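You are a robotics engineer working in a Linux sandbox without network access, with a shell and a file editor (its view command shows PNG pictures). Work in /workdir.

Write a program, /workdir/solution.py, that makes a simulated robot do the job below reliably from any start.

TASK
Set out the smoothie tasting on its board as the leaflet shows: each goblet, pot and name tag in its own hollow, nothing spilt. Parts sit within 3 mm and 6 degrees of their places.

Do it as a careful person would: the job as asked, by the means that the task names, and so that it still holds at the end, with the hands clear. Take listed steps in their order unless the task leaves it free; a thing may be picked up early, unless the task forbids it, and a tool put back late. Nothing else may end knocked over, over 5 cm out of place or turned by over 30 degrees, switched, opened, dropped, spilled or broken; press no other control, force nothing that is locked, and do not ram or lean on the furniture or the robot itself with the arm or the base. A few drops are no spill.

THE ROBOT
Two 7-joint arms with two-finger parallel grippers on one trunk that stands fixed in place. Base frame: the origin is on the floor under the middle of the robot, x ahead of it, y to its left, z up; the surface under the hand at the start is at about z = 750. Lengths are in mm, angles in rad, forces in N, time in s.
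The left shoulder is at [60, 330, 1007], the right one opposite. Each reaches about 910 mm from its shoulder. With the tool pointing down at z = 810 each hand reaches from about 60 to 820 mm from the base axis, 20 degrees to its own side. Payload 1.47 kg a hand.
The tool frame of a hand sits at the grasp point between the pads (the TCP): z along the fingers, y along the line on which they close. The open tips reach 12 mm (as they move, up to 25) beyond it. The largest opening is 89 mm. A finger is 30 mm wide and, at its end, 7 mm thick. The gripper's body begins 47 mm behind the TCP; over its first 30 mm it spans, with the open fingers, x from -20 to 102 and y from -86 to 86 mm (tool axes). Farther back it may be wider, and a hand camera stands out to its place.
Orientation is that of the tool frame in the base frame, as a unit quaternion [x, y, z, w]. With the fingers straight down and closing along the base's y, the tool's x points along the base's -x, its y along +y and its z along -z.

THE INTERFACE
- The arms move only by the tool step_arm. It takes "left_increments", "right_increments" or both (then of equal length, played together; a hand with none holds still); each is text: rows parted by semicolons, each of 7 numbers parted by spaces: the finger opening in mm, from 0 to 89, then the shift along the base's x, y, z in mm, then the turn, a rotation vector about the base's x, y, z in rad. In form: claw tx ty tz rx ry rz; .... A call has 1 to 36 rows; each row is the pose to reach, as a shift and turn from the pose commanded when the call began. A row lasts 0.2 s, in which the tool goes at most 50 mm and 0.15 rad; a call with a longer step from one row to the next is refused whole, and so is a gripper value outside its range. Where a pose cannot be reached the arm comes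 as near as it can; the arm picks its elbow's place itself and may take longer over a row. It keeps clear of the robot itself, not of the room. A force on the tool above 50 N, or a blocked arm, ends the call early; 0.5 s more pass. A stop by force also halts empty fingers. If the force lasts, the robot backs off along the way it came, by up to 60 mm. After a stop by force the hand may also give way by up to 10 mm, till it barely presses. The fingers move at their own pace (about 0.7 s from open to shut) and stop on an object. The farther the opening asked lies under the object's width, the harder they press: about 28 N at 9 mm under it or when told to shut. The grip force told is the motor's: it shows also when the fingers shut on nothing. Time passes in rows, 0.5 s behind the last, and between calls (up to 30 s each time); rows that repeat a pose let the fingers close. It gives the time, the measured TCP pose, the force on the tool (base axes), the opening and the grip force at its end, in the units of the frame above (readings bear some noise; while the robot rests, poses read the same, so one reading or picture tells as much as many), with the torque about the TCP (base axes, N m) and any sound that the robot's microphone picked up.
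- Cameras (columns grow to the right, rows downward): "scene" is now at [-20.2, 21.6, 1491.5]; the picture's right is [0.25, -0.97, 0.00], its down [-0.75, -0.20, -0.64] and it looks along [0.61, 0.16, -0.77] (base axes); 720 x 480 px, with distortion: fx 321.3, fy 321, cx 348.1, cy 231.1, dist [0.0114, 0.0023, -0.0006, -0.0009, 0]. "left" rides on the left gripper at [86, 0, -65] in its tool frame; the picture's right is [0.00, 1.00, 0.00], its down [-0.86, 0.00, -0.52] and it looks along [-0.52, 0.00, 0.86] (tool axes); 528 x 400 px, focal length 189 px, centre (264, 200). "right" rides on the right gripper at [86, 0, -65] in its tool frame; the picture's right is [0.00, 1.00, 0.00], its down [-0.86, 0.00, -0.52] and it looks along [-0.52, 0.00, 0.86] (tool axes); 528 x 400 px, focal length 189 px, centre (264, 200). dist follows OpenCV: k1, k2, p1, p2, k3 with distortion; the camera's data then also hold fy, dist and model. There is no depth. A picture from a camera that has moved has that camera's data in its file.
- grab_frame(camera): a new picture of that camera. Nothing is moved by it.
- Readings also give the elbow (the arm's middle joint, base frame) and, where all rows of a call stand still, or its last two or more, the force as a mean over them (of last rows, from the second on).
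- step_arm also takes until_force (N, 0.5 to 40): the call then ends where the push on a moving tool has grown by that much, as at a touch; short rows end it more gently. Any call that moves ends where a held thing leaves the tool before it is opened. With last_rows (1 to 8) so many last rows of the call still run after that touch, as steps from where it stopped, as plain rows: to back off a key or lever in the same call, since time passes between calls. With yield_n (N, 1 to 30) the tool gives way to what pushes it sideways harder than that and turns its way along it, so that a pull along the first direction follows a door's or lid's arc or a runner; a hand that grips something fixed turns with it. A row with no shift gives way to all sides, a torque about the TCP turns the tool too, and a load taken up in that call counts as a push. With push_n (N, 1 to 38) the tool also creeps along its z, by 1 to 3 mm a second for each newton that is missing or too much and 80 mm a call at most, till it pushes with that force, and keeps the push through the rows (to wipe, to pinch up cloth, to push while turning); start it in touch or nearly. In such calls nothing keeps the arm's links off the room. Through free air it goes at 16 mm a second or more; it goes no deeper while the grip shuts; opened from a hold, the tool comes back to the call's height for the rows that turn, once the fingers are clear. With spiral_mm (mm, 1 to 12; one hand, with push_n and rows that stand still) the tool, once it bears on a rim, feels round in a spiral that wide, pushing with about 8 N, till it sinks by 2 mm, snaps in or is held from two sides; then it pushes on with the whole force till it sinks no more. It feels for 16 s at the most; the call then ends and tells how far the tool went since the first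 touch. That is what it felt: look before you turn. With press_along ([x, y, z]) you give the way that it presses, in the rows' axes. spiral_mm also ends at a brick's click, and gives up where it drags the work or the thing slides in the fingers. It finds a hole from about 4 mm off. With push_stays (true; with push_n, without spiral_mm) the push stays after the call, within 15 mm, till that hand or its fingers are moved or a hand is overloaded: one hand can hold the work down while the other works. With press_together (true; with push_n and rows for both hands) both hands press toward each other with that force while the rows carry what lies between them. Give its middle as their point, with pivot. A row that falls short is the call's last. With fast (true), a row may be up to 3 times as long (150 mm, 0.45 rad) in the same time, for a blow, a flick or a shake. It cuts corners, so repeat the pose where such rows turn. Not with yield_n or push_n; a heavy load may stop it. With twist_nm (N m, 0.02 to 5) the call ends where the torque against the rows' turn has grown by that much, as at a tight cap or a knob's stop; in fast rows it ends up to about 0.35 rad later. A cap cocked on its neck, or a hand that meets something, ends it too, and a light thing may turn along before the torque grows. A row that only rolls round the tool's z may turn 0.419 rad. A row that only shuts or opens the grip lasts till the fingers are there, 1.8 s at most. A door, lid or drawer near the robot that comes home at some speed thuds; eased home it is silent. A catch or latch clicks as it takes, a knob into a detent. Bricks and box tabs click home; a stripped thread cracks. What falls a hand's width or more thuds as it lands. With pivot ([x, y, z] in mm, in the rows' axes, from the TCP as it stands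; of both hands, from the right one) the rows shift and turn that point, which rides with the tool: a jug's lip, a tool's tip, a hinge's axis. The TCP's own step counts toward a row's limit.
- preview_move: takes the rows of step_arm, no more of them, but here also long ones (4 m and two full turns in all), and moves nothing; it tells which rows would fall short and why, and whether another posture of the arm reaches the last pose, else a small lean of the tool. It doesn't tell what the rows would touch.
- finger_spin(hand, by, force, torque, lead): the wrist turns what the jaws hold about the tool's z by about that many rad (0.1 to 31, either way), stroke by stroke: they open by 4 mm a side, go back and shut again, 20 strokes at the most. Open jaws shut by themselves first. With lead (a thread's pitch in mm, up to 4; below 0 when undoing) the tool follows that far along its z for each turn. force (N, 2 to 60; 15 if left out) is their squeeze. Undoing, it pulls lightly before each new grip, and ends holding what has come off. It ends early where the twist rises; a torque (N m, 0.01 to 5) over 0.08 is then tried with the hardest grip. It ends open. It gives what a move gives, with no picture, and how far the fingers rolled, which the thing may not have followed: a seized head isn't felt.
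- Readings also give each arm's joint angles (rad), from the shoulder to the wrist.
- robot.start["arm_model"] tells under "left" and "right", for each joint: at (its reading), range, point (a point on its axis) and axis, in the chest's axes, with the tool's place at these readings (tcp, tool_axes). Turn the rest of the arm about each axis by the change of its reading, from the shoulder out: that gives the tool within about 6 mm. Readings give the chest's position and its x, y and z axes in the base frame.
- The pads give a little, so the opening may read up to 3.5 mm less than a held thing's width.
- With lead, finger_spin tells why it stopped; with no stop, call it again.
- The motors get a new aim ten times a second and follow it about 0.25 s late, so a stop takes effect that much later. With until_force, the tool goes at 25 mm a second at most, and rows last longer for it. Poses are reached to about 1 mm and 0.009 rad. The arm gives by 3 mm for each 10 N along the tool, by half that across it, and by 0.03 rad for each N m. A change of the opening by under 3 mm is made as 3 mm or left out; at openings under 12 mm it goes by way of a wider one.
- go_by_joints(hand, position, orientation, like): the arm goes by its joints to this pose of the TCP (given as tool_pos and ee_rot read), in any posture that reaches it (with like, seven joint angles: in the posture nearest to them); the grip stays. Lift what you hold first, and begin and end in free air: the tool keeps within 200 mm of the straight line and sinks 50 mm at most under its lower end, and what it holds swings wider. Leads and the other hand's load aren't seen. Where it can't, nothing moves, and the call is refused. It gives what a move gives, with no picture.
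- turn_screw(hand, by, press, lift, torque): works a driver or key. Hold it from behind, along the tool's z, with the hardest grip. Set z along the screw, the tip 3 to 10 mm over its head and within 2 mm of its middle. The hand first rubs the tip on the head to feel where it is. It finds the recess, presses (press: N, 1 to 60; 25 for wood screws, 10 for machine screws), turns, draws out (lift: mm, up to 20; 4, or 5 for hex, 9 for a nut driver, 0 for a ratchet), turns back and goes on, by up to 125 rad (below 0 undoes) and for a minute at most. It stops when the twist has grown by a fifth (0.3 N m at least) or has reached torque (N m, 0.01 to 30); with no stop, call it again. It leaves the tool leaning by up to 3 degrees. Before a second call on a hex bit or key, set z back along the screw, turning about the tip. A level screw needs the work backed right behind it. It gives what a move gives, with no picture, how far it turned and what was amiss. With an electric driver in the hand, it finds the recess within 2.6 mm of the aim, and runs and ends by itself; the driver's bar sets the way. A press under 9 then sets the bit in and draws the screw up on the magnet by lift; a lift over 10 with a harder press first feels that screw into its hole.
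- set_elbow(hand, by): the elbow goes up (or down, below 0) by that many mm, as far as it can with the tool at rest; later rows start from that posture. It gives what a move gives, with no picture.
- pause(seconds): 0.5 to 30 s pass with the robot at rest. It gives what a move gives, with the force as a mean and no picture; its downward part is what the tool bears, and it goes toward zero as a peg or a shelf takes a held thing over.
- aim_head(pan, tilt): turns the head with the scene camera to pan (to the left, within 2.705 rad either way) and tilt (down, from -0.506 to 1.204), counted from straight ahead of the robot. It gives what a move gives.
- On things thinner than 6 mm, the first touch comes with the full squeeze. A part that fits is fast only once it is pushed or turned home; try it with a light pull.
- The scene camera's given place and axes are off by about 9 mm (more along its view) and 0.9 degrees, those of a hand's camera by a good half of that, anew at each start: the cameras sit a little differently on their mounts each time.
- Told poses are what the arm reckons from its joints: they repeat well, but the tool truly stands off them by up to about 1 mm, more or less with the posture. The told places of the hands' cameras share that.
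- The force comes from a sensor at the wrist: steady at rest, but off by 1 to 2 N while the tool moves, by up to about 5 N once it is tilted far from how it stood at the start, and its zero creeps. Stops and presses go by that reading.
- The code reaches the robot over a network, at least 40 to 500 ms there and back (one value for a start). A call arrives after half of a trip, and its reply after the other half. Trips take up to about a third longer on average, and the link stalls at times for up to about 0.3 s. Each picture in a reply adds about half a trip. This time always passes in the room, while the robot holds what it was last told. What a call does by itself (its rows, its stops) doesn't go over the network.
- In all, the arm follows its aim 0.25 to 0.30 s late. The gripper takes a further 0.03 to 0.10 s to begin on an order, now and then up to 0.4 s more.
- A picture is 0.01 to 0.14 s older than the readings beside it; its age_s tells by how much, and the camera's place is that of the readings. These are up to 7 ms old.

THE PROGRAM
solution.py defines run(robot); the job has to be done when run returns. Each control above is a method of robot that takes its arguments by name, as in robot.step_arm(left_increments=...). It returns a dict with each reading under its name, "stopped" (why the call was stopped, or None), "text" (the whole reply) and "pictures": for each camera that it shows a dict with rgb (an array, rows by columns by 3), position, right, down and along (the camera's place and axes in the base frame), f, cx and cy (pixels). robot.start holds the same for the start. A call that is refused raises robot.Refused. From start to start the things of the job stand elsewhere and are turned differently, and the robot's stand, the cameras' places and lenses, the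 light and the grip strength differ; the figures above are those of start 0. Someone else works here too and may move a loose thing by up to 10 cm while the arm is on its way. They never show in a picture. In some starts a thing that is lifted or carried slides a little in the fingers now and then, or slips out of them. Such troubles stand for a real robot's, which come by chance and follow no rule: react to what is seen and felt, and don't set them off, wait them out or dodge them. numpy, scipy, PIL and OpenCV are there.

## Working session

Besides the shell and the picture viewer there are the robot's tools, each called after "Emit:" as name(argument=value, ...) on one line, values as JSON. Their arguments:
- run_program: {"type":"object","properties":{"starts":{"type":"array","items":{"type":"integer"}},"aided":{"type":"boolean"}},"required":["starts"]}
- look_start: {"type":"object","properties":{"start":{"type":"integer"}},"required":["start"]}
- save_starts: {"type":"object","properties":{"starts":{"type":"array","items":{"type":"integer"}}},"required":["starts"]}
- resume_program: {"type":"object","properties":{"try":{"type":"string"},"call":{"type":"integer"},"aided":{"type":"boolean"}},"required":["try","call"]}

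Start 0 reads:
clock: 0.0
left_tool_pos: [392.6, 245.9, 1094.1]
left_ee_rot: [-0.001, 1.0, 0.001, 0.001]
left_force: [0.0, 0.0, 0.0]
left_torque: [0.0, 0.0, 0.0]
left_width: 88.8
left_grip_force: 0.1
left_joint angles: [1.456, -0.773, -0.777, 2.075, -0.517, 1.66, -2.349]
left_elbow: [75.9, 510.9, 1243.1]
right_tool_pos: [380.1, -93.8, 1086.2]
right_ee_rot: [0.0, 1.0, 0.0, 0.0]
right_force: [0.0, 0.0, 0.0]
right_torque: [0.0, 0.0, 0.0]
right_width: 88.8
right_grip_force: 0.1
right_joint angles: [0.801, -0.274, -0.141, 1.979, -0.038, 1.433, -2.47]
right_elbow: [45.1, -356.1, 1302.9]
chest position: [-0.1, -0.1, 1006.9]
chest axes: [[1.0, 0.0, 0.0], [0.0, 1.0, 0.0], [0.0, 0.0, 1.0]]
head pan, tilt: [0.257, 0.883]
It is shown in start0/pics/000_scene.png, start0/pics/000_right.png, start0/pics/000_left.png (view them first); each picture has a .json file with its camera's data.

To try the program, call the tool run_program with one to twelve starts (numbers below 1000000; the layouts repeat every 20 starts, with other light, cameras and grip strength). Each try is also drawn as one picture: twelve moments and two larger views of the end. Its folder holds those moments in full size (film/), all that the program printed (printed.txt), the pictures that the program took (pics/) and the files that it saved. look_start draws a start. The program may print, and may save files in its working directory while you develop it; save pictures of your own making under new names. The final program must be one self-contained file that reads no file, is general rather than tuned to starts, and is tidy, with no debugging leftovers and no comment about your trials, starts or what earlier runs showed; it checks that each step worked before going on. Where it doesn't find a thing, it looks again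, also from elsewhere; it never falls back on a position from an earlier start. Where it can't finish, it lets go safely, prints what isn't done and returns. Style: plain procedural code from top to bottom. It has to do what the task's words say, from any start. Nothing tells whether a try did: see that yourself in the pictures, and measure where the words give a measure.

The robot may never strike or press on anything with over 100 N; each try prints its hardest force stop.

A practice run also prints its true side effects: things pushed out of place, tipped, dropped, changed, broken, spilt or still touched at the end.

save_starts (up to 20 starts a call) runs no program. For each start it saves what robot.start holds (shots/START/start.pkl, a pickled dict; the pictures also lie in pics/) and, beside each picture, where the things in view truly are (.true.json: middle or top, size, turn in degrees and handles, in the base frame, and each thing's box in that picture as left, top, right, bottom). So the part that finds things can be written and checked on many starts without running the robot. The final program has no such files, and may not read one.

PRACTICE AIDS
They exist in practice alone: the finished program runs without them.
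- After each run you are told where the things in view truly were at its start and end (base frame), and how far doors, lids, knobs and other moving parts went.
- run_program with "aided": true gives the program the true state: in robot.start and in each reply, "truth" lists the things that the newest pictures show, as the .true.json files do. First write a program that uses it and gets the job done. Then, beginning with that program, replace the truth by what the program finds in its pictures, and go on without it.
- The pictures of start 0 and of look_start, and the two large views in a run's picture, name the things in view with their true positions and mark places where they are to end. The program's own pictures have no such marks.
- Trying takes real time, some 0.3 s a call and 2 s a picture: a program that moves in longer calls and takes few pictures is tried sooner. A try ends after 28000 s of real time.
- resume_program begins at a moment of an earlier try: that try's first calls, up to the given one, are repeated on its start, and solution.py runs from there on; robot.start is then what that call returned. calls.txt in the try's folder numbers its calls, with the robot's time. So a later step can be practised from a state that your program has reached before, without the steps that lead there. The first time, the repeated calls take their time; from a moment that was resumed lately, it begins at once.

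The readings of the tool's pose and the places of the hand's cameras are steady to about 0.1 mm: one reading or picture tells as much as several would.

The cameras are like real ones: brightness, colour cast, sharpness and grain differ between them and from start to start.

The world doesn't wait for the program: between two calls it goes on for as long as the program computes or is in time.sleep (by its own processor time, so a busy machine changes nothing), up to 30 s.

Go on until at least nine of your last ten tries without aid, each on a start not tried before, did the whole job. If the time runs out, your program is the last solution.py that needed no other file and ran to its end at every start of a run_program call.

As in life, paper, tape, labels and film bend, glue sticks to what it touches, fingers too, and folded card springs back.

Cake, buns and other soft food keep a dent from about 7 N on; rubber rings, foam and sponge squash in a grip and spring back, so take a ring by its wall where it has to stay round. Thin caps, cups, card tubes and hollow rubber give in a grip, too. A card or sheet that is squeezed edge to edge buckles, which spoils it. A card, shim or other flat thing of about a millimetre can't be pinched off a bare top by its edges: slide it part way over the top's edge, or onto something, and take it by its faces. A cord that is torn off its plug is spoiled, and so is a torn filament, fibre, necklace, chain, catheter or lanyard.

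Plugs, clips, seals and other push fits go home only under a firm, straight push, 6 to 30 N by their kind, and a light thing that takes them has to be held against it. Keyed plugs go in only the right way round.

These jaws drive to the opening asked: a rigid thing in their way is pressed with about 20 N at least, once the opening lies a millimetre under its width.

```bash
cd /workdir; ls -laR . | head -50; cat start0/pics/*.json | head -100; nproc; free -g; python3 -V
```

```text
.:
total 16
drwxr-xr-x  4 agent agent 4096 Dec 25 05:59 .
drwxr-xr-x 22 root  root  4096 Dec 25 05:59 ..
drwxr-xr-x  2 agent agent 4096 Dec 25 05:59 pics
drwxr-xr-x  3 agent agent 4096 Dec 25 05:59 start0

./pics:
total 8
drwxr-xr-x 2 agent agent 4096 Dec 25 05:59 .
drwxr-xr-x 4 agent agent 4096 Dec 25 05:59 ..

./start0:
total 12
drwxr-xr-x 3 agent agent 4096 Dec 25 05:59 .
drwxr-xr-x 4 agent agent 4096 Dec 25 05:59 ..
drwxr-xr-x 2 agent agent 4096 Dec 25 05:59 pics

./start0/pics:
total 1168
drwxr-xr-x 2 agent agent   4096 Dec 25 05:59 .
drwxr-xr-x 3 agent agent   4096 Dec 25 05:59 ..
-rw-r--r-- 1 agent agent    191 Jan  1  1970 000_left.json
-rw-r--r-- 1 agent agent 339213 Jan  1  1970 000_left.png
-rw-r--r-- 1 agent agent    194 Jan  1  1970 000_right.json
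-rw-r--r-- 1 agent agent 323938 Jan  1  1970 000_right.png
-rw-r--r-- 1 agent agent    274 Jan  1  1970 000_scene.json
-rw-r--r-- 1 agent agent 507261 Jan  1  1970 000_scene.png
{"position": [306.7, 245.2, 1158.7], "right": [-0.0021, 1.0, -0.0], "down": [0.8538, 0.0017, 0.5207], "along": [0.5207, 0.0011, -0.8538], "f": 188.8, "cx": 264.0, "cy": 200.0, "age_s": 0.047}{"position": [293.5, -93.5, 1150.4], "right": [0.0003, 1.0, -0.0016], "down": [0.8552, 0.0006, 0.5185], "along": [0.5185, -0.0016, -0.8551], "f": 188.8, "cx": 264.0, "cy": 200.0, "age_s": 0.024}{"position": [-20.2, 21.6, 1491.5], "right": [0.2544, -0.9671, 0.0], "down": [-0.7468, -0.1964, -0.6353], "along": [0.6144, 0.1616, -0.7722], "f": 321.3, "cx": 348.1, "cy": 231.1, "fy": 321.0, "dist": [0.0114, 0.0023, -0.0006, -0.0009, 0], "model": "radial", "age_s": 0.046}2
               total        used        free      shared  buff/cache   available
Mem:               3           0           3           0           0           3
Swap:              0           0           0
Python 3.13.15
```

View /workdir/start0/pics/000_scene.png

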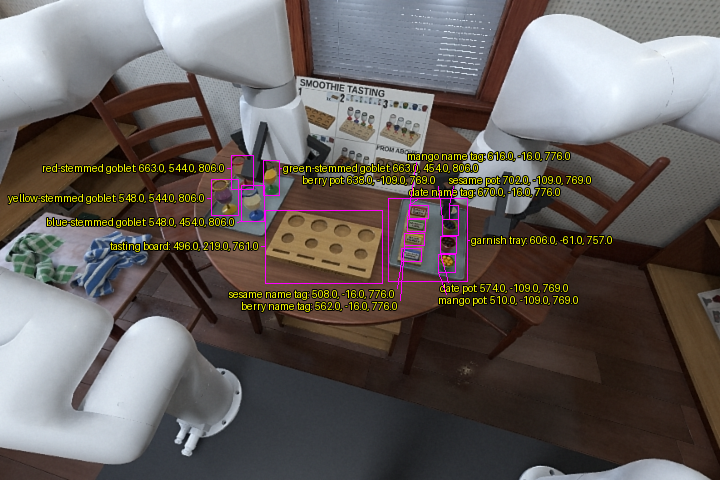

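View /workdir/start0/pics/000_right.png

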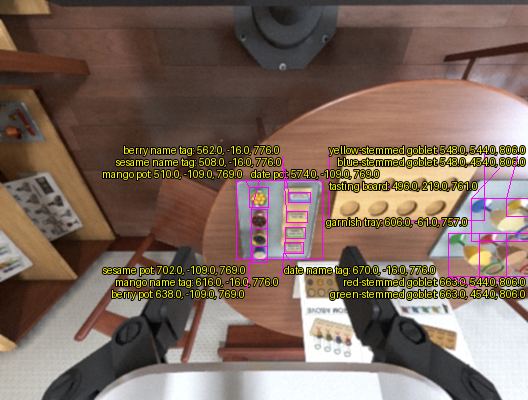

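View /workdir/start0/pics/000_left.png

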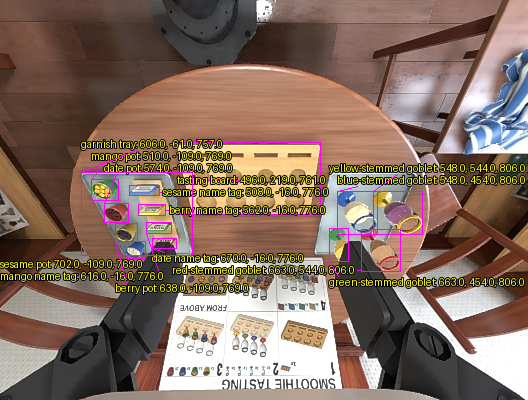

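Emit:
save_starts(starts=[0,1,2,3,4,5,6,7,8,9,10,11,12,13,14,15,16,17,18,19])

```text
shots/0: start.pkl, pics/000_scene.true.json, pics/000_right.true.json, pics/000_left.true.json
shots/1: start.pkl, pics/000_scene.true.json, pics/000_right.true.json, pics/000_left.true.json
shots/2: start.pkl, pics/000_scene.true.json, pics/000_right.true.json, pics/000_left.true.json
shots/3: start.pkl, pics/000_scene.true.json, pics/000_right.true.json, pics/000_left.true.json
shots/4: start.pkl, pics/000_scene.true.json, pics/000_right.true.json, pics/000_left.true.json
shots/5: start.pkl, pics/000_scene.true.json, pics/000_right.true.json, pics/000_left.true.json
shots/6: start.pkl, pics/000_scene.true.json, pics/000_right.true.json, pics/000_left.true.json
shots/7: start.pkl, pics/000_scene.true.json, pics/000_right.true.json, pics/000_left.true.json
shots/8: start.pkl, pics/000_scene.true.json, pics/000_right.true.json, pics/000_left.true.json
shots/9: start.pkl, pics/000_scene.true.json, pics/000_right.true.json, pics/000_left.true.json
shots/10: start.pkl, pics/000_scene.true.json, pics/000_right.true.json, pics/000_left.true.json
shots/11: start.pkl, pics/000_scene.true.json, pics/000_right.true.json, pics/000_left.true.json
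shots/12: start.pkl, pics/000_scene.true.json, pics/000_right.true.json, pics/000_left.true.json
shots/13: start.pkl, pics/000_scene.true.json, pics/000_right.true.json, pics/000_left.true.json
shots/14: start.pkl, pics/000_scene.true.json, pics/000_right.true.json, pics/000_left.true.json
shots/15: start.pkl, pics/000_scene.true.json, pics/000_right.true.json, pics/000_left.true.json
shots/16: start.pkl, pics/000_scene.true.json, pics/000_right.true.json, pics/000_left.true.json
shots/17: start.pkl, pics/000_scene.true.json, pics/000_right.true.json, pics/000_left.true.json
shots/18: start.pkl, pics/000_scene.true.json, pics/000_right.true.json, pics/000_left.true.json
shots/19: start.pkl, pics/000_scene.true.json, pics/000_right.true.json, pics/000_left.true.json
```

Emit:
look_start(start=1)

```text
clock: 0.0
left_tool_pos: [494.5, 5.7, 1042.4]
left_ee_rot: [-0.001, 1.0, 0.0, 0.0]
left_force: [0.0, 0.0, 0.0]
left_torque: [0.0, 0.0, 0.0]
left_width: 88.8
left_grip_force: 0.0
left_joint angles: [0.323, 0.232, 0.368, 1.552, -0.086, 1.372, -2.442]
left_elbow: [163.1, 275.2, 1281.2]
right_tool_pos: [410.6, -395.5, 1063.5]
right_ee_rot: [0.0, 1.0, 0.0, 0.0]
right_force: [0.0, 0.0, 0.0]
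right_torque: [0.0, 0.0, 0.0]
right_width: 88.8
right_grip_force: 0.0
right_joint angles: [-1.098, -0.578, 0.688, 2.152, 0.356, 1.464, 2.608]
right_elbow: [32.1, -203.0, 1274.9]
chest position: [-0.1, -0.1, 1007.0]
chest axes: [[1.0, -0.0002, 0.0], [0.0002, 1.0, 0.0], [0.0, 0.0, 1.0]]
head pan, tilt: [0.016, 0.976]
pictures: runs/002_start1/pics/000_scene.png, runs/002_start1/pics/000_right.png, runs/002_start1/pics/000_left.png
```

```bash
cd /workdir; ls -R shots/0 runs; cat shots/0/pics/000_scene.true.json; echo; python3 -c "
import pickle
d=pickle.load(open('shots/0/start.pkl','rb'))
for k,v in d.items():
    if k=='pictures':
        for c,p in v.items():
            print(c,{kk:(vv if kk!='rgb' else vv.shape) for kk,vv in p.items()})
    else: print(k,repr(v))
"; pip list 2>/dev/null
```

```text
runs:
002_start1

runs/002_start1:
pics

runs/002_start1/pics:
000_left.json
000_left.png
000_right.json
000_right.png
000_scene.json
000_scene.png

shots/0:
pics
start.pkl

shots/0/pics:
000_left.json
000_left.png
000_left.true.json
000_right.json
000_right.png
000_right.true.json
000_scene.json
000_scene.png
000_scene.true.json
{"time_s": 0.0, "things": [{"name": "tasting board", "centre": [496.0, 219.0, 761.0], "size": [290.0, 170.0, 23.0], "yaw": -90.0, "tilt": 0, "foot_top_z": [750.0, 773.0], "box": [265, 210, 382, 283]}, {"name": "red-stemmed goblet", "centre": [663.0, 544.0, 806.0], "size": [51.0, 51.0, 105.0], "yaw": -90.0, "tilt": 0, "foot_top_z": [754.0, 859.0], "box": [231, 155, 253, 189]}, {"name": "date pot", "centre": [574.0, -109.0, 769.0], "size": [42.0, 42.0, 30.0], "yaw": -90.0, "tilt": 0, "foot_top_z": [754.0, 784.0], "box": [440, 236, 456, 253]}, {"name": "date name tag", "centre": [670.0, -16.0, 776.0], "size": [46.0, 6.0, 44.0], "yaw": -90.0, "tilt":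 0, "foot_top_z": [754.0, 798.0], "box": [409, 205, 428, 218]}, {"name": "blue-stemmed goblet", "centre": [548.0, 454.0, 806.0], "size": [51.0, 51.0, 105.0], "yaw": -90.0, "tilt": 0, "foot_top_z": [754.0, 859.0], "box": [241, 185, 264, 221]}, {"name": "sesame pot", "centre": [702.0, -109.0, 769.0], "size": [42.0, 42.0, 30.0], "yaw": -90.0, "tilt": 0, "foot_top_z": [754.0, 784.0], "box": [449, 205, 458, 219]}, {"name": "sesame name tag", "centre": [508.0, -16.0, 776.0], "size": [46.0, 6.0, 44.0], "yaw": -90.0, "tilt": 0, "foot_top_z": [754.0, 798.0], "box": [401, 248, 421, 261]}, {"name": "green-stemmed goblet", "centre": [663.0, 454.0, 806.0], "size": [51.0, 51.0, 105.0], "yaw": -90.0, "tilt": 0, "foot_top_z": [754.0, 859.0], "box": [263, 160, 279, 195]}, {"name": "mango pot", "centre": [510.0, -109.0, 769.0], "size": [42.0, 42.0, 30.0], "yaw": -90.0, "tilt": 0, "foot_top_z": [754.0, 784.0], "box": [438, 254, 455, 272]}, {"name": "mango name tag", "centre": [616.0, -16.0, 776.0], "size": [46.0, 6.0, 44.0], "yaw": -90.0, "tilt": 0, "foot_top_z": [754.0, 798.0], "box": [407, 219, 425, 231]}, {"name": "yellow-stemmed goblet", "centre": [548.0, 544.0, 806.0], "size": [51.0, 51.0, 105.0], "yaw": -90.0, "tilt": 0, "foot_top_z": [754.0, 859.0], "box": [211, 179, 238, 215]}, {"name": "berry pot", "centre": [638.0, -109.0, 769.0], "size": [42.0, 42.0, 30.0], "yaw": -90.0, "tilt": 0, "foot_top_z": [754.0, 784.0], "box": [442, 219, 458, 235]}, {"name": "berry name tag", "centre": [562.0, -16.0, 776.0], "size": [46.0, 6.0, 44.0], "yaw": -90.0, "tilt": 0, "foot_top_z": [754.0, 798.0], "box": [404, 233, 424, 245]}, {"name": "garnish tray", "centre": [606.0, -61.0, 757.0], "size": [200.0, 260.0, 14.0], "yaw": -90.0, "tilt": 0, "foot_top_z": [750.0, 764.0], "box": [388, 198, 467, 281]}]}
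stopped None
text 'clock: 0.0\nleft_tool_pos: [392.6, 245.9, 1094.1]\nleft_ee_rot: [-0.001, 1.0, 0.001, 0.001]\nleft_force: [0.0, 0.0, 0.0]\nleft_torque: [0.0, 0.0, 0.0]\nleft_width: 88.8\nleft_grip_force: 0.1\nleft_joint angles: [1.456, -0.773, -0.777, 2.075, -0.517, 1.66, -2.349]\nleft_elbow: [75.9, 510.9, 1243.1]\nright_tool_pos: [380.1, -93.8, 1086.2]\nright_ee_rot: [0.0, 1.0, 0.0, 0.0]\nright_force: [0.0, 0.0, 0.0]\nright_torque: [0.0, 0.0, 0.0]\nright_width: 88.8\nright_grip_force: 0.1\nright_joint angles: [0.801, -0.274, -0.141, 1.979, -0.038, 1.433, -2.47]\nright_elbow: [45.1, -356.1, 1302.9]\nchest position: [-0.1, -0.1, 1006.9]\nchest axes: [[1.0, 0.0, 0.0], [0.0, 1.0, 0.0], [0.0, 0.0, 1.0]]\nhead pan, tilt: [0.257, 0.883]'
clock 0.0
left_tool_pos [392.6, 245.9, 1094.1]
left_ee_rot [-0.001, 1.0, 0.001, 0.001]
left_force [0.0, 0.0, 0.0]
left_torque [0.0, 0.0, 0.0]
left_width 88.8
left_grip_force 0.1
left_joint angles [1.456, -0.773, -0.777, 2.075, -0.517, 1.66, -2.349]
left_elbow [75.9, 510.9, 1243.1]
right_tool_pos [380.1, -93.8, 1086.2]
right_ee_rot [0.0, 1.0, 0.0, 0.0]
right_force [0.0, 0.0, 0.0]
right_torque [0.0, 0.0, 0.0]
right_width 88.8
right_grip_force 0.1
right_joint angles [0.801, -0.274, -0.141, 1.979, -0.038, 1.433, -2.47]
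right_elbow [45.1, -356.1, 1302.9]
chest position [-0.1, -0.1, 1006.9]
chest axes [[1.0, 0.0, 0.0], [0.0, 1.0, 0.0], [0.0, 0.0, 1.0]]
head pan, tilt [0.257, 0.883]
scene {'position': array([ -20.2,   21.6, 1491.5]), 'right': array([ 0.2544, -0.9671,  0.    ]), 'down': array([-0.7468, -0.1964, -0.6353]), 'along': array([ 0.6144,  0.1616, -0.7722]), 'f': 321.3, 'cx': 348.1, 'cy': 231.1, 'fy': 321.0, 'dist': array([ 0.0114,  0.0023, -0.0006, -0.0009,  0.    ]), 'model': 'radial', 'age_s': 0.046, 'rgb': (480, 720, 3)}
right {'position': array([ 293.5,  -93.5, 1150.4]), 'right': array([ 3.0e-04,  1.0e+00, -1.6e-03]), 'down': array([8.552e-01, 6.000e-04, 5.185e-01]), 'along': array([ 0.5185, -0.0016, -0.8551]), 'f': 188.8, 'cx': 264.0, 'cy': 200.0, 'age_s': 0.024, 'rgb': (400, 528, 3)}
left {'position': array([ 306.7,  245.2, 1158.7]), 'right': array([-0.0021,  1.    , -0.    ]), 'down': array([0.8538, 0.0017, 0.5207]), 'along': array([ 0.5207,  0.0011, -0.8538]), 'f': 188.8, 'cx': 264.0, 'cy': 200.0, 'age_s': 0.047, 'rgb': (400, 528, 3)}
arm_model {'left': {'at': [1.45508, -0.77388, -0.77754, 2.07572, -0.51714, 1.65981, -2.34886], 'range': [[-3.05433, 3.05433], [-2.02458, 2.05949], [-3.05433, 3.05433], [-0.05236, 3.15905], [-3.05433, 3.05433], [-1.65806, 3.10669], [-3.05433, 3.05433]], 'point': [[60.0, 330.0, 0.0], [60.0, 330.0, 0.0], [36.3, 533.4, 209.6], [76.0, 511.1, 235.7], [338.8, 299.7, 333.7], [338.8, 299.7, 333.7], [392.5, 245.8, 236.8]], 'axis': [[0.0, 0.0, -1.0], [0.9933, 0.1155, 0.0], [0.0807, -0.6942, -0.7153], [0.6499, 0.5807, -0.4903], [-0.7005, 0.708, -0.0899], [0.7107, 0.7035, 0.0024], [-0.0024, -0.001, 1.0]], 'slides': [False, False, False, False, False, False, False], 'tcp': [392.8, 245.9, 87.0], 'tool_axes': [[-1.0, -0.0022, -0.0024], [-0.0022, 1.0, 0.001],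 [0.0024, 0.001, -1.0]]}, 'right': {'at': [0.8018, -0.27419, -0.1412, 1.98008, -0.03875, 1.43379, -2.46999], 'range': [[-3.05433, 3.05433], [-2.02458, 2.05949], [-3.05433, 3.05433], [-0.05236, 3.15905], [-3.05433, 3.05433], [-1.65806, 3.10669], [-3.05433, 3.05433]], 'point': [[60.0, -330.0, 0.0], [60.0, -330.0, 0.0], [4.8, -387.0, 282.1], [44.9, -356.2, 296.1], [320.8, -140.9, 325.9], [320.8, -140.9, 325.9], [380.3, -93.7, 228.8]], 'axis': [[0.0, 0.0, 1.0], [-0.7186, 0.6954, 0.0], [-0.1883, -0.1945, 0.9627], [-0.6173, 0.7858, 0.0381], [0.7757, 0.616, -0.1372], [-0.6219, 0.7831, -0.0003], [-0.0002, -0.0006, -1.0]], 'slides': [False, False, False, False, False, False, False], 'tcp': [380.3, -93.8, 79.0], 'tool_axes': [[-1.0, 0.0005, 0.0002], [0.0005, 1.0, -0.0006], [-0.0002, -0.0006, -1.0]]}}
```

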